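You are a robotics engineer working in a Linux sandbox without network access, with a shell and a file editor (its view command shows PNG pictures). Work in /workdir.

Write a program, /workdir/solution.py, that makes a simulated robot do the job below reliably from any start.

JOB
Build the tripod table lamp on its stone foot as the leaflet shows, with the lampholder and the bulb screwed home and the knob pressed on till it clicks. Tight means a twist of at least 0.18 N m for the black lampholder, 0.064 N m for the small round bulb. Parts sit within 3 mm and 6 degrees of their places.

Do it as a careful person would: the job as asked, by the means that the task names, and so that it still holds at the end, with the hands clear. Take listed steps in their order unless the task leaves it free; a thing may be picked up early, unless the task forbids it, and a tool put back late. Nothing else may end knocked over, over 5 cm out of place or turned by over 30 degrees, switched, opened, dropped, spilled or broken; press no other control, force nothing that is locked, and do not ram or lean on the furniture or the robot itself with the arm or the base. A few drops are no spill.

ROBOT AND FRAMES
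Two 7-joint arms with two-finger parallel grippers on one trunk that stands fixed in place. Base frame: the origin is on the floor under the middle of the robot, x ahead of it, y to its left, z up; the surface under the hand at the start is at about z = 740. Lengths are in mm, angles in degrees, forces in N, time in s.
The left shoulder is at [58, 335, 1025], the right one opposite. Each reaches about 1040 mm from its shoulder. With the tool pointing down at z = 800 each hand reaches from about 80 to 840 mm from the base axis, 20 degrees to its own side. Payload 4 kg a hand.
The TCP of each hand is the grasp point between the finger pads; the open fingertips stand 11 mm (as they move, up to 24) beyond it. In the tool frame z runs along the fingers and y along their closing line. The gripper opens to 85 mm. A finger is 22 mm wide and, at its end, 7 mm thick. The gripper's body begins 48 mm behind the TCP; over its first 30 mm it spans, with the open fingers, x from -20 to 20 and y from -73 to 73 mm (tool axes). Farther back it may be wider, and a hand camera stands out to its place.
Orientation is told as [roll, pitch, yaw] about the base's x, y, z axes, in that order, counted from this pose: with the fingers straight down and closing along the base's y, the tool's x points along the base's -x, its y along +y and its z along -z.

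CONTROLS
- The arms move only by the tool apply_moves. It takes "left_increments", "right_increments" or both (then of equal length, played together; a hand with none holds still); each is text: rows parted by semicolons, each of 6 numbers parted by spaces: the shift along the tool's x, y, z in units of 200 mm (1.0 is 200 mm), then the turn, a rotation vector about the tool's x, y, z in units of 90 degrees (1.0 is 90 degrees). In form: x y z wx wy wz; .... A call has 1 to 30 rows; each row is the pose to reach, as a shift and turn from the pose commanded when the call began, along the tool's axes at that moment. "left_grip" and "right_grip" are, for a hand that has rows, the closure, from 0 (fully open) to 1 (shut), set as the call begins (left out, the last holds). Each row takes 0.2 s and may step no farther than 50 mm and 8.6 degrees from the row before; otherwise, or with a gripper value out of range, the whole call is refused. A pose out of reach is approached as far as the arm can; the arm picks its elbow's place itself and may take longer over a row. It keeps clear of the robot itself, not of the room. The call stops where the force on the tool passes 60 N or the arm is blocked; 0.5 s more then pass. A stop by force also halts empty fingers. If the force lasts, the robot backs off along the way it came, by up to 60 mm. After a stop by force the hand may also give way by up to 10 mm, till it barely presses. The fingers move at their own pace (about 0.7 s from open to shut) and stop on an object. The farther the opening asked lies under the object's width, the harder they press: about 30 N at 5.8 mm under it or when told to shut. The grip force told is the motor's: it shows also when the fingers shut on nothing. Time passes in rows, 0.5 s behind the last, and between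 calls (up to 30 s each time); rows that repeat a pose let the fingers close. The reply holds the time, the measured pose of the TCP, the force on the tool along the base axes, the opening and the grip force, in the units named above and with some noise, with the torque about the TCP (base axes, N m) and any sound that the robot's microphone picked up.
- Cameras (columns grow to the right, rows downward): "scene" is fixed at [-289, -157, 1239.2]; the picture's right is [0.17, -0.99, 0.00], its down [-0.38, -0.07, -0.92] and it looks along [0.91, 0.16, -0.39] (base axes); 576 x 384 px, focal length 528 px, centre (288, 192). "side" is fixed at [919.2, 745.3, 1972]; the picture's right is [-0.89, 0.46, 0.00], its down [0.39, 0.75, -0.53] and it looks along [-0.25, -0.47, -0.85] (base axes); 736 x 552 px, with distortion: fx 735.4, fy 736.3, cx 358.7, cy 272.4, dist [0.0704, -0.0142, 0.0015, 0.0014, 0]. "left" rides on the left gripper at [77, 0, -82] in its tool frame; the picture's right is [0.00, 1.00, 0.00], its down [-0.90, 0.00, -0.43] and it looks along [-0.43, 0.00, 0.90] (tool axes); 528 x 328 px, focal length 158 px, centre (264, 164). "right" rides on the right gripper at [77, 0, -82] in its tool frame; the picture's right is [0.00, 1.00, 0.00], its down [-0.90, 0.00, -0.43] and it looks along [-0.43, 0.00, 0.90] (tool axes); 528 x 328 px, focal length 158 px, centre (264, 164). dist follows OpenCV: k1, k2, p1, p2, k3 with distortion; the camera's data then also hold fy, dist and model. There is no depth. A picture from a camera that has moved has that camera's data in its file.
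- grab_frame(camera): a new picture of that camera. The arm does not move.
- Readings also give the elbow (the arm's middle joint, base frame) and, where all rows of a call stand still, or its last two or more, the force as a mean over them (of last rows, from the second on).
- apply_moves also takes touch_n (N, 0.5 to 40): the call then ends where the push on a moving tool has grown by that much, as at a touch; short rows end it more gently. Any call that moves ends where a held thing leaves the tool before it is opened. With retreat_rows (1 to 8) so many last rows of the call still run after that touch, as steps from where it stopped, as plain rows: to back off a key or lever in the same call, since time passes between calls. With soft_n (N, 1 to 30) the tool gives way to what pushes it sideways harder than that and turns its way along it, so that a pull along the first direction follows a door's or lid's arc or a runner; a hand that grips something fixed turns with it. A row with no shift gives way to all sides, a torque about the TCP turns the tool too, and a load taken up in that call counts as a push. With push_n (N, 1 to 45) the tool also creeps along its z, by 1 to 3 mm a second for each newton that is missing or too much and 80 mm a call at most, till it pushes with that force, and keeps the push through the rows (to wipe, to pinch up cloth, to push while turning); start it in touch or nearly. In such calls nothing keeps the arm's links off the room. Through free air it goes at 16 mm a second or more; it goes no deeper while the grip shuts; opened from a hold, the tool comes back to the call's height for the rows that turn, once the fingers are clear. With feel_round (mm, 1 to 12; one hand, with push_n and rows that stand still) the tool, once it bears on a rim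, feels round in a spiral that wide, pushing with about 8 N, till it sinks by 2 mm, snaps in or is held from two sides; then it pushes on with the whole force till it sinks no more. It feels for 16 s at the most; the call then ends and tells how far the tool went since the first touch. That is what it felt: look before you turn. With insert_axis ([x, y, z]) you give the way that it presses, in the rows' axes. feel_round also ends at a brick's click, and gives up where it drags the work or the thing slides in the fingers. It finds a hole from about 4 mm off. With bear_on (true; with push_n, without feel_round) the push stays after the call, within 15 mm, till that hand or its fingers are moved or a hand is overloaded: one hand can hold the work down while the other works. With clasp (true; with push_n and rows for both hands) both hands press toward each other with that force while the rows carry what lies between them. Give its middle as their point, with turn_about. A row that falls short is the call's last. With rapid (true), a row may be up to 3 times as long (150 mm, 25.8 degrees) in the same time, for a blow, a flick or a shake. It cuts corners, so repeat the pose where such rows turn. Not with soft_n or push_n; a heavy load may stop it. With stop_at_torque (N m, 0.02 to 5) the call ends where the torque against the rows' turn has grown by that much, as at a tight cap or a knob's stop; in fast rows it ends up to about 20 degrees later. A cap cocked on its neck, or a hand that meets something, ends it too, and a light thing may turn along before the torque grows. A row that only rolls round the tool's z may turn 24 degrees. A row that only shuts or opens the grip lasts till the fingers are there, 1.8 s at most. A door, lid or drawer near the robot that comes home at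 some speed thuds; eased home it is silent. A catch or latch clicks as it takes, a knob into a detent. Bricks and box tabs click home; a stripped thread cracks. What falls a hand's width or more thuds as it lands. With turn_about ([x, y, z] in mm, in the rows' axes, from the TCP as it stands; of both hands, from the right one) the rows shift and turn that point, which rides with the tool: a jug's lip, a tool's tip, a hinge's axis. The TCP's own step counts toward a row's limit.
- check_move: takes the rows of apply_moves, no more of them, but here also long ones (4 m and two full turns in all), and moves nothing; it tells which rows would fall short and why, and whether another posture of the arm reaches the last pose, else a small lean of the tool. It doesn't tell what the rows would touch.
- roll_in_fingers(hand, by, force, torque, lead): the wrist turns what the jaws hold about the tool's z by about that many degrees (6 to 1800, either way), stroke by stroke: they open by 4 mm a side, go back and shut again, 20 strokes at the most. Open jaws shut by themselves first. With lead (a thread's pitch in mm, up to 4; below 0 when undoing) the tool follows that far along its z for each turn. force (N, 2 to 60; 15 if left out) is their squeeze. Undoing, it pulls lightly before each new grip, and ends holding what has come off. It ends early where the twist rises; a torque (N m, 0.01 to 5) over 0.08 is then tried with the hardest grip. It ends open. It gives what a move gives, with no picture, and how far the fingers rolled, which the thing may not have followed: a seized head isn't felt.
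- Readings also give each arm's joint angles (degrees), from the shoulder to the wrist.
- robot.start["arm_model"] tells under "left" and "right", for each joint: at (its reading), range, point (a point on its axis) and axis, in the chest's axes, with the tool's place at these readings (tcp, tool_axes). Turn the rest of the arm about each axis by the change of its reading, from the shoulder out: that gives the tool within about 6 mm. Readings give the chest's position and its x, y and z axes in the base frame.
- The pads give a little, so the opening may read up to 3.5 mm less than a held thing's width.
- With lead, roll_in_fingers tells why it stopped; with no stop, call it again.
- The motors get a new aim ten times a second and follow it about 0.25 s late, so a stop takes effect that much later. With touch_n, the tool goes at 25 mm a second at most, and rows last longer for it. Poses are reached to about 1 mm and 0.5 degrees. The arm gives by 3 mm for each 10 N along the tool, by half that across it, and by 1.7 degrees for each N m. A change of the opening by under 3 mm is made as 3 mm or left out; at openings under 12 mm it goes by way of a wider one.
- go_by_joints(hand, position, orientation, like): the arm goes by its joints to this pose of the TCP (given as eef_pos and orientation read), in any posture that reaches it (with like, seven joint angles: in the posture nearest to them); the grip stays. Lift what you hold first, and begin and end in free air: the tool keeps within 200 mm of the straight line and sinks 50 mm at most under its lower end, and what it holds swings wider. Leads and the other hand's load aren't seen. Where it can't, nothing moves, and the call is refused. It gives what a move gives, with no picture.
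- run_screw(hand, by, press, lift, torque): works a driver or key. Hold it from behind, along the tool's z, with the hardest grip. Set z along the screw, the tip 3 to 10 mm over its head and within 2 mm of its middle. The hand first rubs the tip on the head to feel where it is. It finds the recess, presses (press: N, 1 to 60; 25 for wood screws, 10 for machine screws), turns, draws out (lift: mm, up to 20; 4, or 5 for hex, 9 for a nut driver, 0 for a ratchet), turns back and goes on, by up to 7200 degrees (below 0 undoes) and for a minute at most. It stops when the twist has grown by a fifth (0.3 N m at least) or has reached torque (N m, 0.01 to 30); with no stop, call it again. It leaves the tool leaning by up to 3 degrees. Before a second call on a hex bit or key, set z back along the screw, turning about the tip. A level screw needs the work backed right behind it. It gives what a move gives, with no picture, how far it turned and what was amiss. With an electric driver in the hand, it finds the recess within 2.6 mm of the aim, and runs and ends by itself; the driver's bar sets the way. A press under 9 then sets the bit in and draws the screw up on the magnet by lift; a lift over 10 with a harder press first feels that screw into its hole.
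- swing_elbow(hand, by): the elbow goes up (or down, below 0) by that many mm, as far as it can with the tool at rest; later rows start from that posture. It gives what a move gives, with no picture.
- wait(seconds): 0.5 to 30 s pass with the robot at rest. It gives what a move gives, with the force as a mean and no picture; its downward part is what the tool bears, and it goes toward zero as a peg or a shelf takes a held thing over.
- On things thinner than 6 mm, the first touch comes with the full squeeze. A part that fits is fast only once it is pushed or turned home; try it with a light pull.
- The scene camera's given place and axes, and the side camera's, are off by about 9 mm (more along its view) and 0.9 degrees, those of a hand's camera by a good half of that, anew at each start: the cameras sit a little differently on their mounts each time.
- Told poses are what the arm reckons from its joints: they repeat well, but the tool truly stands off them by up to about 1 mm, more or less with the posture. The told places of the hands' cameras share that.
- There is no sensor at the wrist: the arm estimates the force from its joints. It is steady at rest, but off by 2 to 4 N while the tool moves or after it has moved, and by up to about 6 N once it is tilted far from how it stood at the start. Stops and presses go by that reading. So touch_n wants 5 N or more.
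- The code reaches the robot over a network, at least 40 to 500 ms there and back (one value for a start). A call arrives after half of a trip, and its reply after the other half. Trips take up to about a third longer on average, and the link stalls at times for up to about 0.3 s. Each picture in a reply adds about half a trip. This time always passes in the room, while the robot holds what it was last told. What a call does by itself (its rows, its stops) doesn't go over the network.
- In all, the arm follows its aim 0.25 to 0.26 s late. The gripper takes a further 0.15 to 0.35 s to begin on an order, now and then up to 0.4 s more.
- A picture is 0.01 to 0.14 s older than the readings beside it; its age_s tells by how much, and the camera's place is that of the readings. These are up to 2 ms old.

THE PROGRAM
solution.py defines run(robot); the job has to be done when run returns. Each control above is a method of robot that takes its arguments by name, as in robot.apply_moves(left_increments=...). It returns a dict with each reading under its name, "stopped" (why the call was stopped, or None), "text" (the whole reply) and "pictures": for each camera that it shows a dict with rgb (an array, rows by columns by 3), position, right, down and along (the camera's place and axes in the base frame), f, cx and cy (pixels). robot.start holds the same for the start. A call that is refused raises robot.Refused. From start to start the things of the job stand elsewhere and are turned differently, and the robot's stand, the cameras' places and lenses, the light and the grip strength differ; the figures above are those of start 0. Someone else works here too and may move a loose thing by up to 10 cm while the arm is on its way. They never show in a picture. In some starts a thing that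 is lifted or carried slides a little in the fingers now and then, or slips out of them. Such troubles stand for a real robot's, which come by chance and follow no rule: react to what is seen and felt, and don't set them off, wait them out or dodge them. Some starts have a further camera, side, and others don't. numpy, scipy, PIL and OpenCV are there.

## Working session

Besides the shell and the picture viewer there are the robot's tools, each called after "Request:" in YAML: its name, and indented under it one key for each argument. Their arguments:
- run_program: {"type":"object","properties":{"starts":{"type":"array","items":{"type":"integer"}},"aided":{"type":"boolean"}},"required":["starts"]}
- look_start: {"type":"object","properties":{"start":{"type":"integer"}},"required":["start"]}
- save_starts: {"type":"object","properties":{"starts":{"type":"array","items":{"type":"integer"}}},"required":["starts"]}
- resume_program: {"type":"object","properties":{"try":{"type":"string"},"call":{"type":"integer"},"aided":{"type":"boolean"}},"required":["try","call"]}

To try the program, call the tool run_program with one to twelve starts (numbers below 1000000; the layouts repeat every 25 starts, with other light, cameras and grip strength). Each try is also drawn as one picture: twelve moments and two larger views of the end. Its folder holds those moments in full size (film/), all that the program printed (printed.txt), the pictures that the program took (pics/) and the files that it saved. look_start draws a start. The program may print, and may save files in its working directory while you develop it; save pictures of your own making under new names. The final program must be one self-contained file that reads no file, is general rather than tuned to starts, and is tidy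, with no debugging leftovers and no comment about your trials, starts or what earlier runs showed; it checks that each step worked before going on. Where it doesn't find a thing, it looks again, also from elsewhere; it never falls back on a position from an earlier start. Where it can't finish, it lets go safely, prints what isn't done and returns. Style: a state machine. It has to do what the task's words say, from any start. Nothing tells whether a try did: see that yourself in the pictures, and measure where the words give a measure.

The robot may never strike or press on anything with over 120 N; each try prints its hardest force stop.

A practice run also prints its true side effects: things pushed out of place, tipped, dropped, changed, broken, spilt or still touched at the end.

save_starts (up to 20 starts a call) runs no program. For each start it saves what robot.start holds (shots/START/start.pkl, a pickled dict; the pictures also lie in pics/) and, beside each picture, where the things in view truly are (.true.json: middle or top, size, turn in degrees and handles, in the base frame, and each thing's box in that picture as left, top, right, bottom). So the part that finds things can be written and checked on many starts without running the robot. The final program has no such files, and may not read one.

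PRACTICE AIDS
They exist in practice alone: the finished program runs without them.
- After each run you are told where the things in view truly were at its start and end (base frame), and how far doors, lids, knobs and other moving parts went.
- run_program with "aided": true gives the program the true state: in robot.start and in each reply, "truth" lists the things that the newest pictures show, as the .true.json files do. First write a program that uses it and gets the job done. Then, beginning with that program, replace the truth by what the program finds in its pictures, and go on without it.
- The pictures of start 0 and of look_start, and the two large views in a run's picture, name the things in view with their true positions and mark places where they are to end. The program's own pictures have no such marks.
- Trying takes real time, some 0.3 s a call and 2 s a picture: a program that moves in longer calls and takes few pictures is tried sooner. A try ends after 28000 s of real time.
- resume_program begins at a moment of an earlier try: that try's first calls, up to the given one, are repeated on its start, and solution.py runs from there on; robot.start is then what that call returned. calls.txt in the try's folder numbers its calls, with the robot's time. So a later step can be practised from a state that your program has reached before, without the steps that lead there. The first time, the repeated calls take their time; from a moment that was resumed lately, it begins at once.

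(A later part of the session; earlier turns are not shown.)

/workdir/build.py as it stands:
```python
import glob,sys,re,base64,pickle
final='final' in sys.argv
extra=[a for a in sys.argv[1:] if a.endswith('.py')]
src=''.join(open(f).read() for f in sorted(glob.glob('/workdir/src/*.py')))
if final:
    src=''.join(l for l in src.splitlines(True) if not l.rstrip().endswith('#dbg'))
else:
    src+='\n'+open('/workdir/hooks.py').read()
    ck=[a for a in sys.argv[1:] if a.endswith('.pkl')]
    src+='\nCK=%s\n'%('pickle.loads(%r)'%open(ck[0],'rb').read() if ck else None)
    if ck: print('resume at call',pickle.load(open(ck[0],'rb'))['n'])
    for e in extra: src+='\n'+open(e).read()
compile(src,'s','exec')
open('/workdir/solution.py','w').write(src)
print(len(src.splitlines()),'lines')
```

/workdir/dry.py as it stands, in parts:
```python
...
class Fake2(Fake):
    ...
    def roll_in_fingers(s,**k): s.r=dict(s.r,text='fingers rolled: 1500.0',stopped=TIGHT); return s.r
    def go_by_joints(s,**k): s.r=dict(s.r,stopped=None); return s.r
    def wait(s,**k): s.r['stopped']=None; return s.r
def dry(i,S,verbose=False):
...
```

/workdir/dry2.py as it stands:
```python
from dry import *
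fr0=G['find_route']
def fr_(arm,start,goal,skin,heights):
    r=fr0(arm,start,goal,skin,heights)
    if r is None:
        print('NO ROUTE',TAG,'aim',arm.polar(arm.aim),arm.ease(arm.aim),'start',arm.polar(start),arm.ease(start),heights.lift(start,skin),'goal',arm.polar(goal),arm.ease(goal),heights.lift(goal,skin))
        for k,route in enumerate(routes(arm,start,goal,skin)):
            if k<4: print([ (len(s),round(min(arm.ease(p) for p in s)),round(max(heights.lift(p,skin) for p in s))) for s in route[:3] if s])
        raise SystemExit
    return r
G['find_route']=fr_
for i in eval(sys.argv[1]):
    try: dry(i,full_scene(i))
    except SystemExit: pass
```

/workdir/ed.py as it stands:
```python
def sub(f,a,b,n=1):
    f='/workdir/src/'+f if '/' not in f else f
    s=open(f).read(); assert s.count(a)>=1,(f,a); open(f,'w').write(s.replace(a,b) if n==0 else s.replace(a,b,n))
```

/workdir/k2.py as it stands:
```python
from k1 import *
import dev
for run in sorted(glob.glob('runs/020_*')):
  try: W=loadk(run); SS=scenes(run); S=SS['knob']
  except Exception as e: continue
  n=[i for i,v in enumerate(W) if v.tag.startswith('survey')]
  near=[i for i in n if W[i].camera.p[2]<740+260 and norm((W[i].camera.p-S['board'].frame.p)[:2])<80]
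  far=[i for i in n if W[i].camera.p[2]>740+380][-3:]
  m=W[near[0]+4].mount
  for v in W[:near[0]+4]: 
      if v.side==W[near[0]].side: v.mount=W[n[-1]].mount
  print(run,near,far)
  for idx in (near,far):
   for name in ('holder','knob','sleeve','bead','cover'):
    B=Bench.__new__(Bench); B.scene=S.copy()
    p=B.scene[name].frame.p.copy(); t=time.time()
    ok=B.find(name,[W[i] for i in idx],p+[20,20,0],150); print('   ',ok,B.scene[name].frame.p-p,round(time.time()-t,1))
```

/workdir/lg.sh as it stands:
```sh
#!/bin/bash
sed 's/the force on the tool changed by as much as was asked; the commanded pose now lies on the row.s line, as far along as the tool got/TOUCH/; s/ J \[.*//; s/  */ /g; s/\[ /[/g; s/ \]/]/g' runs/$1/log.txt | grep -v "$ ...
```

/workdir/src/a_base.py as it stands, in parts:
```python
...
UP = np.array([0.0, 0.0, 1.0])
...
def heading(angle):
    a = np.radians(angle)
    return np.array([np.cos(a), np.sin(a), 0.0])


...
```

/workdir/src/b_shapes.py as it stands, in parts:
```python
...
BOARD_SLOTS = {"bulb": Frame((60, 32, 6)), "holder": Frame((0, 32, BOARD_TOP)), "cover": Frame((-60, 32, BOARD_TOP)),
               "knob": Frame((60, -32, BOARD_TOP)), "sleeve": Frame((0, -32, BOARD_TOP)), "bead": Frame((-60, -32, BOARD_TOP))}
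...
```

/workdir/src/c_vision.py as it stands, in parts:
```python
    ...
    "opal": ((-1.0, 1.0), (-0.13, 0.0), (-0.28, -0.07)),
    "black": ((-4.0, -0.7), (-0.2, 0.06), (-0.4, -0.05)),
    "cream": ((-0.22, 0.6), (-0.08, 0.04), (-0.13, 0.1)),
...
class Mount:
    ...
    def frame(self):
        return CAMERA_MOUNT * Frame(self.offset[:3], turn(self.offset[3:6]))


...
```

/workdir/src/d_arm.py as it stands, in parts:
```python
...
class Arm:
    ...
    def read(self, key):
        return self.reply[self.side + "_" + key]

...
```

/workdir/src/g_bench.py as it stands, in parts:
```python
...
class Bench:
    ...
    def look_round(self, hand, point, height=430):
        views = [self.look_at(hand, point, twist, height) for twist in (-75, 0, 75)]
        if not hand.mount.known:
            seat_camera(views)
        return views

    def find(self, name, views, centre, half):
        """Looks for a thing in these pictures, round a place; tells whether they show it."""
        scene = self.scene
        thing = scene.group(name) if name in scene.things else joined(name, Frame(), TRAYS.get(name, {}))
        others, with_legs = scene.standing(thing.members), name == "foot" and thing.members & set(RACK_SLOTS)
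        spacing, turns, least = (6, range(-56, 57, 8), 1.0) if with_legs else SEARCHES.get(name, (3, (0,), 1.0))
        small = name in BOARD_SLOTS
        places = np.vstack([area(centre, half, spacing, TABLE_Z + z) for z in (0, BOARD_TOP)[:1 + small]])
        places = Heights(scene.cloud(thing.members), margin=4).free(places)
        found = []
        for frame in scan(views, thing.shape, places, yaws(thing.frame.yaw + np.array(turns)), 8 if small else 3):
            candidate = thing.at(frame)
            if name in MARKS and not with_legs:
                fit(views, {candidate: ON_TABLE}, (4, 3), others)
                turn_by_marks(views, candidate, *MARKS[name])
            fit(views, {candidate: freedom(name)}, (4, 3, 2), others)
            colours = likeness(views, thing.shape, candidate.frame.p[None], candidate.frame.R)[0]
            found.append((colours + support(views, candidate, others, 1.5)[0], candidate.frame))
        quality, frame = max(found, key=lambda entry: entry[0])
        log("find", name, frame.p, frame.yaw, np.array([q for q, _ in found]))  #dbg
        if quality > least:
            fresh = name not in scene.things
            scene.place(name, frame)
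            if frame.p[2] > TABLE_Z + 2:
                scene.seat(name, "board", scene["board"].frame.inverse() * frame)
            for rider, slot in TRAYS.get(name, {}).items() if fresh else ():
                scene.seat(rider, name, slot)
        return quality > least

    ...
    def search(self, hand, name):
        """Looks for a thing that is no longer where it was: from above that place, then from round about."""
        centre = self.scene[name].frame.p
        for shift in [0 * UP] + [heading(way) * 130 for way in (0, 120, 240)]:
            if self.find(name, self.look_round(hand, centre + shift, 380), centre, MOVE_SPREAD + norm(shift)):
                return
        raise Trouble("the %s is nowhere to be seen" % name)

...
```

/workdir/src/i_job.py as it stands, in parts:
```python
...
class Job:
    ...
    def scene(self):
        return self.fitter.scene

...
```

```bash
cd /workdir; python3 - <<'E'
from ed import sub
sub('c_vision.py','"black": ((-4.0, -0.7), (-0.2, 0.06), (-0.4, -0.05)),','"black": ((-4.0, -0.35), (-0.2, 0.01), (-0.4, -0.08)),')
sub('g_bench.py','margin=4).free','margin=5).free')
sub('g_bench.py','(3, (0,), 1.0))','(3, (0,), 1.15))')
E
python3 k2.py | tr '\n' '~' | sed 's/~    / /g' | tr '~' '\n' | cut -c1-170; sed -i 's/G\[.dropped.\]=lambda \*a:None/G["dropped"]=lambda *a:None/' dry.py; python3 - <<'E'
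s=open('/workdir/dry.py').read()
s=s.replace("def go_by_joints(s,**k): s.r=dict(s.r,stopped=None); return s.r","def go_by_joints(s,**k): s.r=dict(s.r,stopped=None); s.r[k['hand']+'_eef_pos']=np.array(k['position']); s.r[k['hand']+'_orientation']=k['orientation']; return s.r")
open('/workdir/dry.py','w').write(s)
E
timeout 500 python3 dry2.py "[3,8,9,17]"
```

```text
runs/020_start103 [5, 6] [2, 3, 4]
find holder [309.58 193.63 758.  ] -98.55 [1.87 0.99 0.54 0.52 0.55 0.58 0.71 0.56] True [0.26 0.29 0.  ] 0.2
find knob [237.4  143.86 758.  ] -98.55 [1.81 1.81 0.83 0.7  0.82 0.7  0.79 0.27] True [0.3  0.34 0.  ] 0.2
find sleeve [246.47 203.13 758.  ] -98.55 [1.86 0.36 0.82 0.29 0.5  0.51 0.3  0.3 ] True [0.44 0.27 0.  ] 0.2
find bead [255.26 262.12 758.  ] -98.55 [1.84 0.6  0.58 0.44 0.7  0.38 0.47 0.23] True [ 0.31 -0.07  0.  ] 0.2
find cover [318.47 252.68 758.  ] -98.55 [1.69 0.1  0.37 0.73 0.57 0.55 0.68 0.56] True [0.23 0.01 0.  ] 0.2
find holder [309.24 193.49 758.  ] -98.55 [1.73 1.08 1.74 0.56 0.54 0.72 0.65 0.72] True [-0.07  0.15  0.  ] 0.3
find knob [236.69 143.26 758.  ] -98.55 [1.64 1.   0.86 0.86 0.72 0.88 0.82 0.83] True [-0.41 -0.26  0.  ] 0.2
find sleeve [246.04 203.41 758.  ] -98.55 [1.44 1.23 1.23 1.4  1.12 1.41 1.23 1.23] True [0.01 0.55 0.  ] 0.3
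find bead [254.75 262.38 758.  ] -98.55 [1.58 1.58 0.87 1.58 0.79 1.57 1.56 0.76] True [-0.21  0.19  0.  ] 0.3
find cover [317.7  252.89 758.  ] -98.55 [1.57 0.27 0.36 0.35 0.32 0.52 0.31 0.31] True [-0.54  0.22  0.  ] 0.3
runs/020_start108 [4, 5, 6] [1, 2, 3]
find holder [442.87 -78.1  758.  ] -144.67 [1.95 0.98 1.35 0.85 0.77 1.02 1.11 0.97] True [-0.14 -1.56  0.  ] 0.3
find knob [357.1  -60.86 758.  ] -144.67 [1.92 1.17 1.23 1.92 1.06 0.84 1.1  1.08] True [ 0.05 -1.83  0.  ] 0.3
find sleeve [406.04 -26.31 758.  ] -144.67 [1.56 0.72 0.81 0.86 0.54 0.37 0.79 0.29] True [ 0.04 -1.99  0.  ] 0.3
find bead [454.63   8.29 758.  ] -144.67 [1.84 1.06 0.46 0.67 0.52 0.58 0.53 0.28] True [-0.31 -2.08  0.  ] 0.3
find cover [491.55 -43.68 758.  ] -144.67 [1.75 0.79 0.74 0.47 0.61 0.5  0.73 0.62] True [-0.4  -1.84  0.  ] 0.3
find holder [442.1  -78.18 758.  ] -144.67 [1.73 1.73 1.73 0.85 0.93 0.74 0.84 0.82] True [-0.91 -1.64  0.  ] 0.2
find knob [355.3 -60.8 758. ] -144.67 [1.56 1.56 1.18 1.56 0.93 1.14 0.87 0.74] True [-1.74 -1.77  0.  ] 0.2
find sleeve [405.39 -25.84 758.  ] -144.67 [0.95 1.12 1.15 0.98 0.99 0.99 0.56 0.44] False [0. 0. 0.] 0.3
find bead [454.27   8.96 758.  ] -144.67 [1.33 1.31 0.87 0.86 0.92 1.3  1.31 1.3 ] True [-0.68 -1.41  0.  ] 0.3
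find cover [491.49 -43.04 758.  ] -144.67 [1.63 0.77 0.76 0.77 0.74 0.76 0.76 0.75] True [-0.47 -1.19  0.  ] 0.3
runs/020_start109 [4, 5, 6] [1, 2, 3]
find holder [ 355.61 -148.29  758.  ] -132.78 [1.9  0.9  1.02 0.58 0.56 0.79 0.88 0.89] True [0.14 0.27 0.  ] 0.3
find knob [ 267.89 -148.95  758.  ] -132.78 [1.85 0.9  1.85 0.93 0.96 0.86 0.84 0.87] True [0.15 0.17 0.  ] 0.3
find sleeve [ 308.87 -105.02  758.  ] -132.78 [1.82 0.37 0.81 0.57 0.45 1.13 0.37 0.15] True [0.38 0.08 0.  ] 0.3
find bead [349.46 -60.93 758.  ] -132.78 [1.91 0.68 0.63 0.58 0.82 0.55 0.29 0.31] True [0.21 0.13 0.  ] 0.3
find cover [ 396.36 -104.38  758.  ] -132.78 [1.71 0.77 0.72 0.7  0.76 0.63 0.63 0.64] True [0.14 0.15 0.  ] 0.3
find holder [ 355.41 -148.63  758.  ] -132.78 [1.65 0.86 1.1  0.94 1.65 0.98 0.57 1.64] True [-0.05 -0.06  0.  ] 0.2
find knob [ 267.28 -149.27  758.  ] -132.78 [1.58 1.58 1.16 1.07 1.07 1.08 0.88 0.86] True [-0.46 -0.14  0.  ] 0.2
find sleeve [ 309.68 -105.99  758.  ] -132.78 [1.27 1.27 1.05 1.12 1.27 0.56 1.05 1.36] True [ 1.18 -0.89  0.  ] 0.2
find bead [349.74 -61.49 758.  ] -132.78 [1.37 1.37 0.87 0.85 0.75 0.76 1.36 0.53] True [ 0.49 -0.43  0.  ] 0.3
find cover [ 396.21 -104.53  758.  ] -132.78 [1.53 0.71 0.7  0.54 0.77 0.38 0.6  0.61] True [-0.01  0.    0.  ] 0.3
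The lamp is built.
3 left [] [] calls 359 sim 662s cpu 20s foot moved 0 0
The lamp is built.
8 left [] [] calls 385 sim 749s cpu 59s foot moved 60 25
The lamp is built.
9 left [] [] calls 336 sim 586s cpu 6s foot moved 0 0
The lamp is built.
17 left [] [] calls 395 sim 783s cpu 69s foot moved 75 25
```

```bash
cd /workdir; python3 - <<'E'
from ed import sub
sub('g_bench.py','(3, (0,), 1.15))','(3, (0,), 1.3))')
sub('g_bench.py','''        centre = self.scene[name].frame.p
        for shift in [0 * UP] + [heading(way) * 130 for way in (0, 120, 240)]:
            if self.find(name, self.look_round(hand, centre + shift, 380), centre''','''        centre, height = self.scene[name].frame.p, 260 if name in BOARD_SLOTS else 380
        for shift in [0 * UP] + [heading(way) * 130 for way in (0, 120, 240)]:
            if self.find(name, self.look_round(hand, centre + shift, height), centre''')
E
python3 build.py
```

```text
1958 lines
```

Request:
run_program:
  starts: [109,103,117,108,100,112]

```text
start 109: the program ran to its end; ended at 1138 s after 552 calls; force stops 0; side effects: none; picture: runs/022_start109/film.png
truly, at the start (base frame, mm): stone lamp foot middle [641.0, -141.0, 825.0], turned 95.0 degrees; oak lamp leg middle [563.0, 107.0, 804.0], turned -157.0 degrees; oak lamp leg middle [579.0, 69.0, 804.0], turned -157.0 degrees; oak lamp leg middle [595.0, 30.0, 804.0], turned -157.0 degrees; brass leg collar middle [813.0, -47.0, 748.0], turned 53.0 degrees; walnut bead middle [350.0, -61.0, 766.0], turned -133.0 degrees; brass neck sleeve middle [309.0, -105.0, 766.0], turned -133.0 degrees; brass lamp cup middle [650.0, 247.0, 746.0], turned 12.0 degrees; cream cover sleeve middle [397.0, -104.0, 774.0], turned -133.0 degrees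; opal diffuser tube middle [773.0, 69.0, 786.0], turned 82.0 degrees; navy lampshade middle [469.0, -283.0, 787.0], turned -24.0 degrees; black lampholder middle [356.0, -148.0, 775.0], turned -133.0 degrees; small round bulb middle [315.0, -192.0, 779.0], turned -133.0 degrees; black dimmer knob middle [268.0, -149.0, 766.0], turned -133.0 degrees; lamp fittings board middle [332.0, -127.0, 753.0], turned -133.0 degrees; leg rack middle [577.0, 67.0, 751.0], turned -157.0 degrees
truly, at the end (base frame, mm): stone lamp foot middle [640.0, -141.0, 825.0], turned 94.0 degrees; oak lamp leg middle [610.0, -143.0, 805.0], turned -176.0 degrees; oak lamp leg middle [657.0, -166.0, 805.0], turned -56.0 degrees; oak lamp leg middle [654.0, -113.0, 805.0], turned 64.0 degrees; brass leg collar middle [641.0, -141.0, 857.0], turned 58.0 degrees; walnut bead middle [640.0, -141.0, 873.0], turned 126.0 degrees; brass neck sleeve middle [640.0, -141.0, 889.0], turned 120.0 degrees; brass lamp cup middle [640.0, -142.0, 904.0], turned -27.0 degrees; cream cover sleeve middle [641.0, -141.0, 916.0], turned 138.0 degrees; opal diffuser tube middle [640.0, -141.0, 946.0], turned 72.0 degrees; navy lampshade middle [640.0, -140.0, 949.0], turned 95.0 degrees; black lampholder middle [640.0, -141.0, 917.0], turned 74.0 degrees; small round bulb middle [640.0, -141.0, 950.0], turned -155.0 degrees; black dimmer knob middle [687.0, -138.0, 771.0], turned 34.0 degrees
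The lamp is built.

start 103: the program ran to its end; ended at 875 s after 575 calls; force stops 0; side effects: tl leg0 is still touched; picture: runs/022_start103/film.png
truly, at the start (base frame, mm): stone lamp foot middle [451.0, 387.0, 825.0], turned -169.0 degrees; oak lamp leg middle [388.0, 536.0, 804.0], turned -72.0 degrees; oak lamp leg middle [428.0, 549.0, 804.0], turned -72.0 degrees; oak lamp leg middle [468.0, 562.0, 804.0], turned -72.0 degrees; brass leg collar middle [287.0, 366.0, 748.0], turned 141.0 degrees; walnut bead middle [255.0, 262.0, 766.0], turned -98.0 degrees; brass neck sleeve middle [246.0, 203.0, 766.0], turned -98.0 degrees; brass lamp cup middle [251.0, 568.0, 746.0], turned -142.0 degrees; cream cover sleeve middle [319.0, 253.0, 774.0], turned -98.0 degrees; opal diffuser tube middle [492.0, 667.0, 786.0], turned -20.0 degrees; navy lampshade middle [481.0, 200.0, 787.0], turned -102.0 degrees; black lampholder middle [310.0, 193.0, 775.0], turned -98.0 degrees; small round bulb middle [301.0, 134.0, 779.0], turned -98.0 degrees; black dimmer knob middle [238.0, 144.0, 766.0], turned -98.0 degrees; leg rack middle [429.0, 546.0, 751.0], turned -72.0 degrees; lamp fittings board middle [278.0, 198.0, 753.0], turned -98.0 degrees
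truly, at the end (base frame, mm): stone lamp foot middle [447.0, 387.0, 825.0], turned -167.0 degrees; oak lamp leg middle [347.0, 677.0, 1096.0], turned 50.0 degrees; oak lamp leg middle [428.0, 549.0, 804.0], turned -73.0 degrees; oak lamp leg middle [468.0, 561.0, 804.0], turned -73.0 degrees; brass leg collar middle [287.0, 366.0, 748.0], turned 141.0 degrees; walnut bead middle [255.0, 262.0, 766.0], turned -98.0 degrees; brass neck sleeve middle [246.0, 203.0, 766.0], turned -98.0 degrees; brass lamp cup middle [251.0, 568.0, 746.0], turned -142.0 degrees; cream cover sleeve middle [319.0, 253.0, 774.0], turned -98.0 degrees; opal diffuser tube middle [492.0, 667.0, 786.0], turned -20.0 degrees; navy lampshade middle [481.0, 200.0, 787.0], turned -102.0 degrees; black lampholder middle [310.0, 193.0, 775.0], turned -98.0 degrees; small round bulb middle [301.0, 134.0, 779.0], turned -98.0 degrees; black dimmer knob middle [437.0, 433.0, 771.0], turned 12.0 degrees; leg rack middle [429.0, 546.0, 751.0], turned -73.0 degrees
Not done: leg 1, leg 2, leg 3, collar, bead, sleeve, cup, holder, cover, bulb, tube, shade (the left hand was stopped: fell short).

start 117: the program ran to its end; ended at 1910 s after 1210 calls; force stops 0; side effects: tl band is still touched; picture: runs/022_start117/film.png
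truly, at the start (base frame, mm): stone lamp foot middle [665.0, -24.0, 825.0], turned 165.0 degrees; oak lamp leg middle [739.0, 196.0, 804.0], turned -145.0 degrees; oak lamp leg middle [763.0, 162.0, 804.0], turned -145.0 degrees; oak lamp leg middle [788.0, 128.0, 804.0], turned -145.0 degrees; brass leg collar middle [689.0, 280.0, 748.0], turned 134.0 degrees; walnut bead middle [471.0, 110.0, 766.0], turned -139.0 degrees; brass neck sleeve middle [425.0, 71.0, 766.0], turned -139.0 degrees; brass lamp cup middle [964.0, 153.0, 746.0], turned 141.0 degrees; cream cover sleeve middle [512.0, 62.0, 774.0], turned -139.0 degrees; opal diffuser tube middle [573.0, 210.0, 786.0], turned -98.0 degrees; navy lampshade middle [565.0, -234.0, 787.0], turned 4.0 degrees; black lampholder middle [467.0, 22.0, 775.0], turned -139.0 degrees; small round bulb middle [421.0, -17.0, 779.0], turned -139.0 degrees; black dimmer knob middle [380.0, 32.0, 766.0], turned -139.0 degrees; lamp fittings board middle [446.0, 47.0, 753.0], turned -139.0 degrees
truly, at the end (base frame, mm): stone lamp foot middle [588.0, -22.0, 825.0], turned -171.0 degrees; oak lamp leg middle [560.0, -11.0, 805.0], turned 160.0 degrees; oak lamp leg middle [612.0, -3.0, 805.0], turned 41.0 degrees; oak lamp leg middle [593.0, -52.0, 805.0], turned -82.0 degrees; brass leg collar middle [337.0, 652.0, 1116.0], turned 155.0 degrees; walnut bead middle [471.0, 110.0, 766.0], turned -139.0 degrees; brass neck sleeve middle [425.0, 71.0, 766.0], turned -139.0 degrees; brass lamp cup middle [964.0, 153.0, 746.0], turned 141.0 degrees; cream cover sleeve middle [512.0, 62.0, 774.0], turned -139.0 degrees; opal diffuser tube middle [573.0, 210.0, 786.0], turned -98.0 degrees; navy lampshade middle [565.0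, -234.0, 787.0], turned 4.0 degrees; black lampholder middle [467.0, 22.0, 775.0], turned -139.0 degrees; small round bulb middle [421.0, -17.0, 779.0], turned -139.0 degrees; black dimmer knob middle [581.0, 25.0, 771.0], turned 99.0 degrees
Not done: collar, bead, sleeve, cup, holder, cover, bulb, tube, shade (the collar does not go in).

start 108: the program ran to its end; ended at 2208 s after 1217 calls; force stops 0; side effects: tl chimney is still touched; picture: runs/022_start108/film.png
truly, at the start (base frame, mm): stone lamp foot middle [690.0, -93.0, 825.0], turned 76.0 degrees; oak lamp leg middle [635.0, 177.0, 804.0], turned -132.0 degrees; oak lamp leg middle [666.0, 149.0, 804.0], turned -132.0 degrees; oak lamp leg middle [697.0, 121.0, 804.0], turned -132.0 degrees; brass leg collar middle [548.0, 33.0, 748.0], turned -33.0 degrees; walnut bead middle [456.0, 9.0, 766.0], turned -145.0 degrees; brass neck sleeve middle [407.0, -25.0, 766.0], turned -145.0 degrees; brass lamp cup middle [720.0, 247.0, 746.0], turned 27.0 degrees; cream cover sleeve middle [493.0, -43.0, 774.0], turned -145.0 degrees; opal diffuser tube middle [856.0, 37.0, 786.0], turned 34.0 degrees; navy lampshade middle [585.0, -298.0, 787.0], turned -176.0 degrees; black lampholder middle [444.0, -78.0, 775.0], turned -145.0 degrees; small round bulb middle [395.0, -112.0, 779.0], turned -145.0 degrees; black dimmer knob middle [358.0, -60.0, 766.0], turned -145.0 degrees; leg rack middle [664.0, 147.0, 751.0], turned -132.0 degrees; lamp fittings board middle [425.0, -52.0, 753.0], turned -145.0 degrees
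truly, at the end (base frame, mm): stone lamp foot middle [626.0, -82.0, 825.0], turned 100.0 degrees; oak lamp leg middle [596.0, -87.0, 805.0], turned -170.0 degrees; oak lamp leg middle [637.0, -54.0, 805.0], turned 70.0 degrees; oak lamp leg middle [646.0, -105.0, 805.0], turned -50.0 degrees; brass leg collar middle [626.0, -82.0, 857.0], turned 19.0 degrees; walnut bead middle [626.0, -83.0, 873.0], turned -40.0 degrees; brass neck sleeve middle [627.0, -83.0, 889.0], turned -64.0 degrees; brass lamp cup middle [627.0, -83.0, 904.0], turned -63.0 degrees; cream cover sleeve middle [626.0, -81.0, 916.0], turned -87.0 degrees; opal diffuser tube middle [315.0, 643.0, 1100.0], turned 110.0 degrees; navy lampshade middle [585.0, -298.0, 787.0], turned -176.0 degrees; black lampholder middle [626.0, -82.0, 917.0], turned 52.0 degrees; small round bulb middle [626.0, -82.0, 950.0], turned -165.0 degrees; black dimmer knob middle [673.0, -74.0, 771.0], turned -140.0 degrees
Not done: tube, shade (the left hand was stopped: fell short).

start 100: the program ran to its end; ended at 1403 s after 678 calls; force stops 0; side effects: none; picture: runs/022_start100/film.png
truly, at the start (base frame, mm): stone lamp foot middle [647.0, -27.0, 825.0], turned 134.0 degrees; oak lamp leg middle [672.0, 154.0, 804.0], turned -130.0 degrees; oak lamp leg middle [704.0, 127.0, 804.0], turned -130.0 degrees; oak lamp leg middle [736.0, 100.0, 804.0], turned -130.0 degrees; brass leg collar middle [569.0, 122.0, 748.0], turned -51.0 degrees; walnut bead middle [405.0, -7.0, 766.0], turned -134.0 degrees; brass neck sleeve middle [364.0, -50.0, 766.0], turned -134.0 degrees; brass lamp cup middle [772.0, 346.0, 746.0], turned -39.0 degrees; cream cover sleeve middle [451.0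, -51.0, 774.0], turned -134.0 degrees; opal diffuser tube middle [671.0, 270.0, 786.0], turned -114.0 degrees; navy lampshade middle [548.0, -312.0, 787.0], turned 121.0 degrees; black lampholder middle [410.0, -94.0, 775.0], turned -134.0 degrees; small round bulb middle [368.0, -138.0, 779.0], turned -134.0 degrees; black dimmer knob middle [322.0, -93.0, 766.0], turned -134.0 degrees; lamp fittings board middle [387.0, -72.0, 753.0], turned -134.0 degrees; leg rack middle [702.0, 125.0, 751.0], turned -130.0 degrees
truly, at the end (base frame, mm): stone lamp foot middle [590.0, -15.0, 825.0], turned 74.0 degrees; oak lamp leg middle [611.0, 6.0, 805.0], turned 44.0 degrees; oak lamp leg middle [560.0, -7.0, 805.0], turned 164.0 degrees; oak lamp leg middle [597.0, -45.0, 805.0], turned -76.0 degrees; brass leg collar middle [589.0, -15.0, 857.0], turned -69.0 degrees; walnut bead middle [589.0, -15.0, 873.0], turned -93.0 degrees; brass neck sleeve middle [589.0, -15.0, 889.0], turned -96.0 degrees; brass lamp cup middle [590.0, -15.0, 904.0], turned -93.0 degrees; cream cover sleeve middle [590.0, -15.0, 916.0], turned -61.0 degrees; opal diffuser tube middle [590.0, -15.0, 946.0], turned -101.0 degrees; navy lampshade middle [590.0, -15.0, 949.0], turned 74.0 degrees; black lampholder middle [590.0, -15.0, 917.0], turned 46.0 degrees; small round bulb middle [590.0, -15.0, 950.0], turned -146.0 degrees; black dimmer knob middle [635.0, -28.0, 771.0], turned -166.0 degrees
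The lamp is built.

start 112: the program ran to its end; ended at 883 s after 380 calls; force stops 0; side effects: tl leg1 is still touched; picture: runs/022_start112/film.png
truly, at the start (base frame, mm): stone lamp foot middle [691.0, -73.0, 825.0], turned -56.0 degrees; oak lamp leg middle [688.0, 189.0, 804.0], turned -142.0 degrees; oak lamp leg middle [714.0, 156.0, 804.0], turned -142.0 degrees; oak lamp leg middle [740.0, 123.0, 804.0], turned -142.0 degrees; brass leg collar middle [790.0, 6.0, 748.0], turned -17.0 degrees; walnut bead middle [412.0, -54.0, 766.0], turned -138.0 degrees; brass neck sleeve middle [368.0, -95.0, 766.0], turned -138.0 degrees; brass lamp cup middle [601.0, 76.0, 746.0], turned 85.0 degrees; cream cover sleeve middle [455.0, -102.0, 774.0], turned -138.0 degrees; opal diffuser tube middle [818.0, 222.0, 786.0], turned 9.0 degrees; navy lampshade middle [538.0, -239.0, 787.0], turned 137.0 degrees; black lampholder middle [411.0, -142.0, 775.0], turned -138.0 degrees; small round bulb middle [366.0, -182.0, 779.0], turned -138.0 degrees; black dimmer knob middle [323.0, -135.0, 766.0], turned -138.0 degrees; lamp fittings board middle [389.0, -118.0, 753.0], turned -138.0 degrees; leg rack middle [712.0, 154.0, 751.0], turned -142.0 degrees
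truly, at the end (base frame, mm): stone lamp foot middle [640.0, -41.0, 825.0], turned -31.0 degrees; oak lamp leg middle [609.0, -41.0, 805.0], turned 178.0 degrees; oak lamp leg middle [343.0, 674.0, 1085.0], turned 51.0 degrees; oak lamp leg middle [740.0, 122.0, 804.0], turned -142.0 degrees; brass leg collar middle [790.0, 6.0, 748.0], turned -17.0 degrees; walnut bead middle [412.0, -54.0, 766.0], turned -138.0 degrees; brass neck sleeve middle [368.0, -95.0, 766.0], turned -138.0 degrees; brass lamp cup middle [601.0, 76.0, 746.0], turned 85.0 degrees; cream cover sleeve middle [420.0, -98.0, 774.0], turned -138.0 degrees; opal diffuser tube middle [818.0, 222.0, 786.0], turned 9.0 degrees; navy lampshade middle [538.0, -239.0, 787.0], turned 137.0 degrees; black lampholder middle [411.0, -142.0, 775.0], turned -138.0 degrees; small round bulb middle [366.0, -182.0, 779.0], turned -138.0 degrees; black dimmer knob middle [616.0, -82.0, 771.0], turned -91.0 degrees
Not done: leg 2, leg 3, collar, bead, sleeve, cup, holder, cover, bulb, tube, shade (the left hand was stopped: fell short).
```

View /workdir/runs/022_start109/film.png

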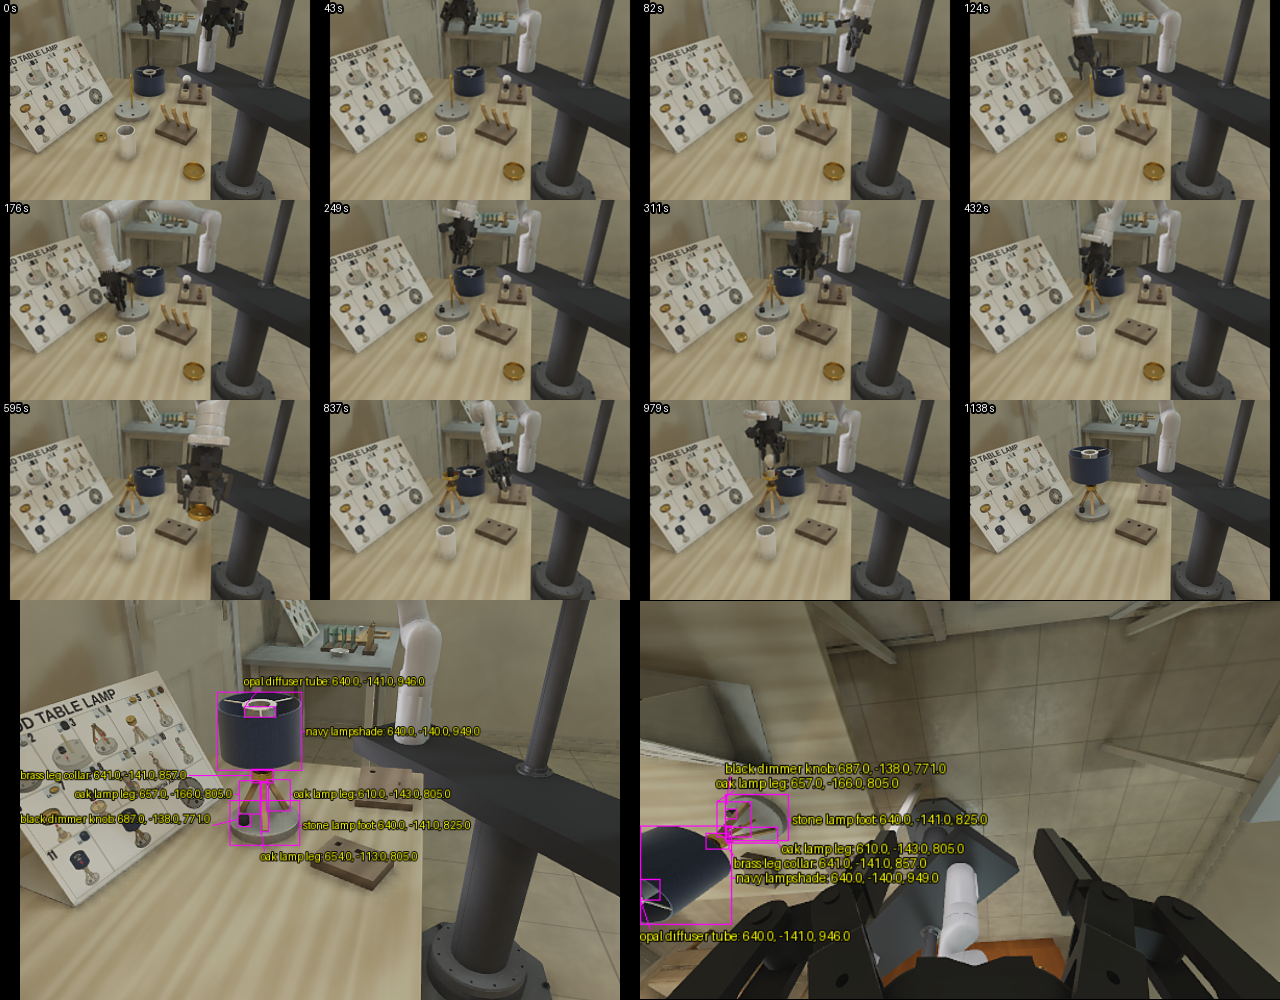

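```bash
cd /workdir; ./lg.sh 022_start109 "confirm\|cal \|find \|overview" 150
```

```text
[74|8] mount right [-3.18 4.12 7.83 -0.35 -0.1 0.73 -0.2]
[78|9] shaft [49.44 3.53 4.63]
[83|9] site 0.00 [0. 0. 0.] 0.00 -15.84
[83|9] ===== knob right 15.00 0.00 -15.43
[98|12] grasp knob op 22.00 y -0.33 seen [-0.18 0.07 -0.38] [-0.02 -1.02 0.] 0.80
[107|13] track knob [-0.84 -0.05 1.15] [0.01 -1.19 -0.] share 1.00/0.80 op 0.0
[113|14] track knob [-0.57 -0.08 0.82] [0.01 -1.31 0.] share 1.00/0.80 op 0.0
[119|14] try knob [0. 0.] level 24.0 off [-0.22 -1.35] F [-1. 0.1 5.4]
[126|14] pressed right p [685.8 -135.7 804.7] d [0.54 -0.47 0.] F [-1.4 0.7 3.6] op 0.00 g 29.30 stop stopped in row 20 (right hand): TOUCH ['heard: s
[129|15] check knob [-0.72 -0.4 -1.1] [0.38 1.09 -0.] 1.00 16
[130|15] ===== leg 1 right 15.00 180.00 -8.78
[140|18] grasp leg 1 op 9.90 y -0.12 seen [-2.17 0.21 0.45] [-0.01 -0.94 -0.] 0.75
[147|19] track leg 1 [0.73 0.13 -0.14] [-0.02 0.54 0.] share 0.78/0.75 op 0.0
[154|20] track leg 1 [1.17 0.13 0.28] [-0.02 0.83 0.] share 0.74/0.75 op 0.0
[161|20] try leg 1 [0. 0.] level 7.5 off [-0.24 -0.08] F [-0.2 -0.4 -0.3]
[164|21] check leg 1 [0.03 -0.05 0.74] [0.1 -0.18 -0.35] 0.88 32
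[165|21] ===== leg 2 right 15.00 180.00 -11.68
[174|24] grasp leg 2 op 9.90 y -0.08 seen [0.76 0.08 -0.24] [0.02 0.28 0.] 0.70
[180|25] track leg 2 [1.09 -0.08 1.7] [0.01 0.79 0.] share 0.94/0.70 op 0.0
[180|25] SLID
[186|26] track leg 2 [-1.63 -0.08 0.12] [0.01 -0.64 -0.] share 0.97/0.70 op 0.0
[186|26] SLID
[193|26] try leg 2 [0. 0.] level 7.5 off [-0.15 0.32] F [-1.4 -0.2 5.8]
[196|27] check leg 2 [-0.08 -0.29 -0.23] [-0.47 -0.31 -0.18] 0.92 21
[197|27] ===== leg 3 right 7.00 180.00 -9.90
[207|30] grasp leg 3 op 9.90 y -0.22 seen [-0.12 -0.06 0.23] [-0. 0.15 -0.] 0.72
[216|31] track leg 3 [1.09 0.01 0.26] [0.02 0.48 0.] share 0.87/0.72 op 0.0
[222|32] track leg 3 [-0.3 -0. -0.32] [0.02 -0.24 0.] share 0.89/0.72 op 0.0
[227|32] try leg 3 [0. 0.] level 20.1 off [-0.12 0.16] F [-0.6 0.6 -0.1]
[232|32] try leg 3 [0.82 0.47] level 21.5 off [1. -0.81] F [-0.2 -1. -0.9]
[240|32] try leg 3 [-0.82 -0.48] level 7.4 off [-0.51 0.32] F [-1.5 -0.1 5.7]
[243|33] check leg 3 [-0.04 0.27 -1.26] [-0.11 -0.04 0.33] 0.90 21
[243|33] ===== collar right 25.00 0.00 -2.00
[254|36] grasp collar op 40.50 y -0.54 seen [-0.93 0.13 1.31] [-0.01 -0.46 0.] 0.97
[261|37] track collar [-1.05 -0.2 0.1] [0.02 -2.89 -0.] share 0.84/0.97 op -0.5
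[261|37] SLID
[265|38] track collar [-0.73 -0.05 -0.17] [0. -1.98 -0.] share 0.84/0.97 op -0.5
[275|38] try collar [0. 0.] level 109.6 off [0.52 -0.25] F [0. 1.5 -2.1]
[278|39] check collar [-0.09 -0.18 -0.77] [-0.13 -0.04 0.] 0.96 44
[279|39] ===== bead right 25.00 0.00 -15.13
[291|42] grasp bead op 24.40 y 0.01 seen [0.58 -0.02 0.93] [0.01 -1.09 -0.] 0.92
[300|43] track bead [-0.38 0.01 0.71] [-0.01 0.83 0.] share 0.85/0.92 op -0.4
[304|44] track bead [-0.41 0.06 0.64] [-0.01 0.53 -0.] share 0.80/0.92 op -0.4
[310|44] try bead [0. 0.] level 170.3 off [0.23 -0.28] F [-2.3 0.5 -2.2]
[316|44] try bead [0.82 0.47] level 170.1 off [1.46 0.08] F [-0.1 1.2 -0.9]
[328|44] try bead [-0.82 -0.48] level 125.5 off [-0.94 0.01] F [0. -1.2 -1.5]
[332|45] check bead [-0.49 0.03 -1.44] [-0.29 1.17 0.] 0.91 44
[332|45] ===== sleeve right 15.00 0.00 -15.83
[343|48] grasp sleeve op 14.30 y -0.55 seen [0.13 -0.22 -0.35] [0.02 -0.82 -0.] 0.74
[349|49] track sleeve [0.55 0.16 -0.82] [-0.03 0.54 -0.] share 0.73/0.74 op 0.0
[352|50] track sleeve [0.39 0.1 -0.48] [-0.02 0.59 -0.] share 0.67/0.74 op 0.0
[361|50] try sleeve [0. 0.] level 141.2 off [0.65 0.06] F [0.3 -1.3 -1.8]
[365|51] check sleeve [0.39 -0.01 0.17] [-0.5 0.82 -0.] 0.65 27
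[365|51] ===== cup right 25.00 0.00 -2.85
[376|54] grasp cup op 61.20 y -0.23 seen [-1.49 0.2 2.46] [-0. -1.89 -0.] 0.92
[383|55] track cup [-0.77 -0.36 -0.35] [0.06 -0.89 -0.] share 0.78/0.92 op 0.0
[387|56] track cup [-1.07 -0.53 -0.27] [0.08 -1.68 0.] share 0.78/0.92 op 0.0
[395|56] try cup [0. 0.] level 158.4 off [0.94 -0.19] F [-1.8 2.1 -1.2]
[398|57] check cup [0.21 0.03 1.13] [0.4 -0.68 0.] 0.92 61
[398|57] ===== holder right 0.00 0.00 -2.87
[409|60] grasp holder op 24.90 y -0.48 seen [-1.15 0.06 2.1] [-0.03 1.87 0.] 0.95
[415|61] track holder [-0.56 -0.01 0.66] [0.02 -0.4 0.] share 0.93/0.95 op 0.0
[418|62] track holder [0.31 0.29 -0.] [-0.04 0.19 0.] share 0.88/0.95 op 0.0
[425|62] rim 170.50
[435|62] try holder [0. 0.] level 165.4 off [-0.21 -0.02] F [-1.8 -1.9 4.6]
[512|62] rolled 720.00 None [640.5 -140.3 943.4]
[584|62] rolled 1440.00 None [640. -140.9 941.2]
[611|62] rolled 1539.00 the twist at the wrist rose to the torque asked for [640.2 -141.1 941.1]
[613|63] check holder [-0.05 0.48 -0.57] [0. 0.62 -0.] 0.90 41
[614|63] ===== cover right 25.00 0.00 -5.50
[626|66] grasp cover op 32.80 y -0.10 seen [-0.46 0.15 0.47] [0. -0.22 0.] 1.00
[632|67] track cover [0.29 -0.25 -0.63] [0.02 -0.63 0.] share 0.82/1.00 op 0.0
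[634|68] track cover [0.81 -0.24 -0.13] [0.02 1.17 -0.] share 0.84/1.00 op 0.0
[642|68] try cover [0. 0.] level 159.8 off [0.75 0.23] F [0.5 -0.4 -1.9]
[645|69] check cover [0.28 0.28 -0.01] [-0.25 0.31 -0.] 0.98 45
[645|69] ===== bulb right 0.00 0.00 -2.05
[654|72] grasp bulb op 38.50 y -0.06 seen [0.16 0.17 -0.44] [-0.01 0.05 -0.] 0.85
[659|73] track bulb [0.3 -0.08 -0.2] [0.01 0.09 -0.] share 0.85/0.85 op 0.0
[661|74] track bulb [0.18 0.01 -0.04] [-0. 0.05 -0.] share 0.81/0.85 op 0.0
[668|74] try bulb [0. 0.] level 184.5 off [-0.2 0.04] F [-4.3 -0.8 3.7]
[732|74] rolled 720.00 None [640.4 -140.8 978.2]
[779|74] rolled 1071.00 the twist at the wrist rose to the torque asked for [640.3 -140.8 976.]
[781|75] check bulb [0.03 0.01 0.11] [-0.02 0.09 -0.] 0.98 32
[781|75] ===== tube right 25.00 0.00 -2.84
[790|78] grasp tube op 55.70 y -0.68 seen [-0.67 -0.25 0.09] [0.04 -0.27 0.] 0.80
[797|79] track tube [0.14 -0.06 -0.2] [-0.08 -0.04 -0.] share 0.80/0.80 op 0.0
[800|80] track tube [0.44 -0.15 -0.36] [-0.06 0.02 -0.] share 0.80/0.80 op 0.0
[813|80] try tube [0. 0.] level 160.0 off [0.18 -0.12] F [-2.7 0.7 3.]
[819|81] check tube [-0.47 0.18 -0.89] [0.14 0.15 0.] 0.91 90
[819|81] ===== shade right 25.00 180.00 -3.17
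[830|84] grasp shade op 62.00 y 0.43 seen [1. 0.43 0.19] [-0.02 0.64 -0.] 0.90
[839|85] track shade [-0.75 0.01 -0.34] [-0.01 -0.68 -0.] share 0.90/0.90 op 0.0
[841|86] track shade [-0.65 0.04 -0.3] [-0.02 -0.6 -0.] share 0.91/0.90 op 0.0
[850|86] try shade [0. 0.] level 161.2 off [-0.96 0.14] F [-1. -0.1 3.8]
[855|87] check shade [0.13 0.22 -0.75] [0.16 -0.01 0.06] 0.98 154
[858|87] END []
```

```bash
cd /workdir; ./lg.sh 022_start103 "cal \|overview" 140 | awk '/ try /{n++; if(n>8 && n%6) next} {print}' | head -70; echo; ./lg.sh 022_start112 "cal \|overview\|confirm" 140 | tail -32
```

```text
[18|5] find foot [450.81 387.9 740.] -18.43 [1.91 0.41 0.4]
[26|5] find leaflet [613.91 364.74 740.] 176.17 [1.71 1.1 1.08]
[27|5] find shade [480.63 200.62 740.] 47.98 [1.71 0.52 0.45]
[39|5] find board [278.81 199.29 740.] -98.27 [1.49 0.45 0.43]
[43|5] find rack [429.39 546.57 740.] -72.56 [1.68 0.99 0.37]
[43|5] find tube [491.39 667.46 740.] 0.00 [1.77 0.89 0.79]
[43|5] find cup [252.05 567.97 740.] 0.00 [1.88 1.88 1.88]
[44|5] find collar [286.44 367.48 740.] 0.00 [1.74 0.53 1.74]
[74|9] mount left [-3.46 -0.7 -9.36 -0.06 0.19 0.58 -0.92]
[79|10] confirm foot [-0.37 -0.72 0.] -0.05 1.00 92
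[79|10] shaft [1.48 69.37 1.03]
[84|10] site 0.00 [0. 0. 0.] 0.00 -25.35
[121|10] ===== knob left 15.00 0.00 -20.72
[133|11] confirm board [0.71 0.13 0.] 0.12 0.92 188
[133|11] confirm knob [-0.08 0.3 0.] 1.00 17
[137|12] confirm board [-0.03 -0.13 0.] 0.08 0.95 51
[138|12] confirm knob [-0.05 0.19 0.] 0.93 25
[141|13] grasp knob op 22.00 y 0.09 seen [-0.52 0.1 0.7] [-0.02 -0.83 -0.] 0.78
[148|14] track knob [-0.73 -0.01 0.75] [0. -1.77 -0.] share 1.00/0.78 op 0.0
[148|14] confirm foot [-0.41 0.62 0.] 0.04 0.98 112
[154|15] track knob [-0.23 0.04 0.27] [-0.01 -1.22 0.] share 0.88/0.78 op 0.0
[155|15] confirm foot [0.23 -0.02 0.] 0.03 0.95 107
[161|15] try knob [0. 0.] level 24.3 off [-0.49 0.37] F [0.5 0.4 1.5]
[166|15] pressed left p [443.5 432.2 804.5] d [0.11 0.9 0.] F [-1.3 1.9 4.4] op 0.00 g 25.40 stop stopped in row 15 (left hand): TOUCH ['hea
[169|16] confirm foot [-0.01 0.15 0.] -0.08 0.98 119
[169|16] check knob [-0.65 0.42 0.03] [-0.4 0.91 0.] 1.00 17
[169|16] ===== leg 1 left -25.00 0.00 -6.77
[172|17] confirm rack [-0.51 -0.13 0.] -0.05 0.88 150
[172|17] confirm leg 1 [0.12 0.05 0.] 0.83 27
[175|18] confirm rack [-0.23 0.09 0.] -0.04 0.91 149
[175|18] confirm leg 1 [-0.02 0.1 0.] 0.90 42
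[179|19] grasp leg 1 op 9.90 y -0.06 seen [3.04 -0.09 -1.72] [-0.01 2.98 0.] 0.79
[185|20] track leg 1 [3.53 0.18 -1.86] [-0.06 2.38 -0.01] share 0.69/0.79 op 0.0
[185|20] SLID
[185|20] confirm foot [0.45 -0.26 0.] 0.03 0.94 146
[191|21] track leg 1 [-4.24 0.13 4.93] [-0.04 -2.79 -0.] share 0.83/0.79 op 0.0
[191|21] SLID
[191|21] confirm foot [-0.07 0.06 0.] 0.08 0.91 120
[196|21] try leg 1 [0. 0.] level 28.2 off [-0.65 -0.32] F [0.8 1. -1.5]
[199|21] try leg 1 [0.82 0.47] level 28.0 off [0.83 -0.16] F [-0.1 0.6 -2.6]
[202|21] try leg 1 [-0.82 -0.48] level 27.8 off [-1.1 0.21] F [-0.7 -0.3 -2.3]
[206|21] try leg 1 [0. 0.95] level 27.9 off [1.05 0.84] F [0.6 -0.1 -1.3]
[209|21] try leg 1 [-0. -0.95] level 27.7 off [-0.47 -0.74] F [0.1 1.4 -2.]
[212|21] try leg 1 [-0.82 0.47] level 27.6 off [0.12 1.] F [-1.6 1.1 -0.9]
[216|21] try leg 1 [0.82 -0.48] level 27.4 off [-0.05 -1.2] F [-0.1 1. -1.2]
[234|21] try leg 1 [-0. -1.9] level 27.3 off [-0.52 -1.26] F [0. 1. -0.6]
[261|21] try leg 1 [0.95 -1.65] level 26.6 off [-0.57 -1.9] F [-0.6 1.3 0.1]
[272|21] TROUBLE the leg 1 does not go in
[278|23] track leg 1 [0.64 0.25 0.34] [-0.07 0.38 -0.] share 0.79/0.79 op 0.0
[278|23] confirm foot [-1.1 0.23 0.] 0.79 0.93 147
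[284|24] track leg 1 [0.58 -0.14 0.31] [0.01 0.42 0.] share 0.87/0.79 op 0.0
[284|24] confirm foot [-0.19 -0.1 0.] 0.04 0.91 123
[309|24] try leg 1 [0. 0.95] level 25.9 off [0.48 0.38] F [-0.1 1.5 -0.8]
[331|24] try leg 1 [0. 1.9] level 26.0 off [1.31 0.7] F [0.3 1.8 0.4]
[353|24] try leg 1 [-0.95 1.65] level 25.5 off [0.21 1.43] F [-0.1 2.1 -0.8]
[375|24] try leg 1 [0. 2.85] level 26.2 off [2.09 2.15] F [-0.2 1.5 -1.1]
[398|24] try leg 1 [-0.97 2.68] level 26.0 off [0.96 2.66] F [-0.7 2.3 -0.6]
[421|24] try leg 1 [-1.83 2.18] level 25.8 off [0.25 2.62] F [0.1 1.8 -1.7]
[436|24] TROUBLE the leg 1 does not go in
[441|26] track leg 1 [0.6 0.2 -0.43] [-0.06 0.45 -0.] share 0.65/0.79 op 0.0
[441|26] confirm foot [-1.77 -0.7 0.] 0.55 0.92 146
[447|27] track leg 1 [1.69 -0.19 -1.64] [0.02 1.34 0.] share 0.92/0.79 op 0.0
[447|27] SLID
[447|27] confirm foot [-0.07 0.03 0.] -0.01 0.91 124
[461|27] try leg 1 [-0.82 -0.48] level 11.8 off [-0.72 -0.16] F [-0.1 1.7 0.5]
[494|27] try leg 1 [-1.65 -0.95] level 13.7 off [-0.55 0.68] F [0.7 1.2 -1.]
[517|27] TROUBLE the left hand was stopped: fell short
[527|29] track leg 1 [-1.16 0.03 1.1] [-0.04 -0.58 -0.] share 0.64/0.79 op 0.0
[527|29] SLID
[527|29] confirm foot [-0.41 -0.18 0.] 0.13 0.95 146

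[414|40] TROUBLE the cover is not where it was
[448|44] find cover [419.64 -97.6 758.] -137.81 [1.71 0.64 0.71 0.62 0.59 0.62 0.59 0.56]
[454|45] track leg 2 [-2.86 -0.18 -0.3] [0.07 -1.03 0.] share 0.73/0.82 op 0.0
[454|45] SLID
[461|46] track leg 2 [-3.79 -0.24 0.29] [0.04 -1.54 0.] share 0.99/0.82 op 0.0
[461|46] SLID
[467|46] try leg 2 [0. 0.] level 24.9 off [0.12 -0.51] F [1. 0.8 4.2]
[473|46] try leg 2 [0.82 0.47] level 24.7 off [0.78 -0.66] F [0.5 1.5 1.9]
[480|46] try leg 2 [-0.82 -0.48] level 28.7 off [-1.05 -0.61] F [1. 1.4 3.3]
[487|46] try leg 2 [0. 0.95] level 27.6 off [-0.86 -0.02] F [0.1 2. 2.7]
[494|46] try leg 2 [-0. -0.95] level 27.7 off [-1.01 -0.35] F [0.9 4. 2.1]
[500|46] try leg 2 [-0.82 0.47] level 27.5 off [-1.42 -0.7] F [0.2 0.9 2.2]
[506|46] try leg 2 [0.82 -0.48] level 27.0 off [0.22 -0.79] F [0.2 2. 1.7]
[514|46] try leg 2 [1.65 0.95] level 11.7 off [-0.1 -1.07] F [0.1 1. 2.5]
[520|46] try leg 2 [-1.65 -0.95] level 26.5 off [-0.26 0.65] F [0.3 1.9 2.4]
[528|46] try leg 2 [0. 1.9] level 12.0 off [0.3 0.15] F [-1.1 -0.2 2.9]
[535|46] try leg 2 [-0. -1.9] level 26.7 off [-0.01 -1.37] F [0.8 2.9 1.2]
[541|46] try leg 2 [-1.65 0.95] level 26.7 off [-0.34 0.91] F [-0.3 1.4 2.2]
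[544|46] TROUBLE the left hand was stopped: fell short
[552|47] TROUBLE the left hand was stopped: fell short
[567|49] track leg 2 [-4.71 -0.27 1.92] [0.08 -2.44 -0.] share 0.65/0.82 op 0.0
[567|49] SLID
[575|50] track leg 2 [-6.16 -0.24 3.13] [0.05 -3.26 -0.] share 0.70/0.82 op 0.0
[575|50] SLID
[580|50] TROUBLE the left hand was stopped: fell short
[588|51] TROUBLE the left hand was stopped: fell short
[604|53] track leg 2 [-2.98 0.3 3.28] [-0.08 -1.84 0.01] share 0.40/0.82 op 0.0
[604|53] SLID
[612|54] track leg 2 [-8.33 -0.11 4.2] [-0. -4.29 0.] share 0.67/0.82 op 0.0
[612|54] SLID
[617|54] TROUBLE the left hand was stopped: fell short
[625|54] END ['leg 2', 'leg 3', 'collar', 'bead', 'sleeve', 'cup', 'holder', 'cover', 'bulb', 'tube', 'shade']
```

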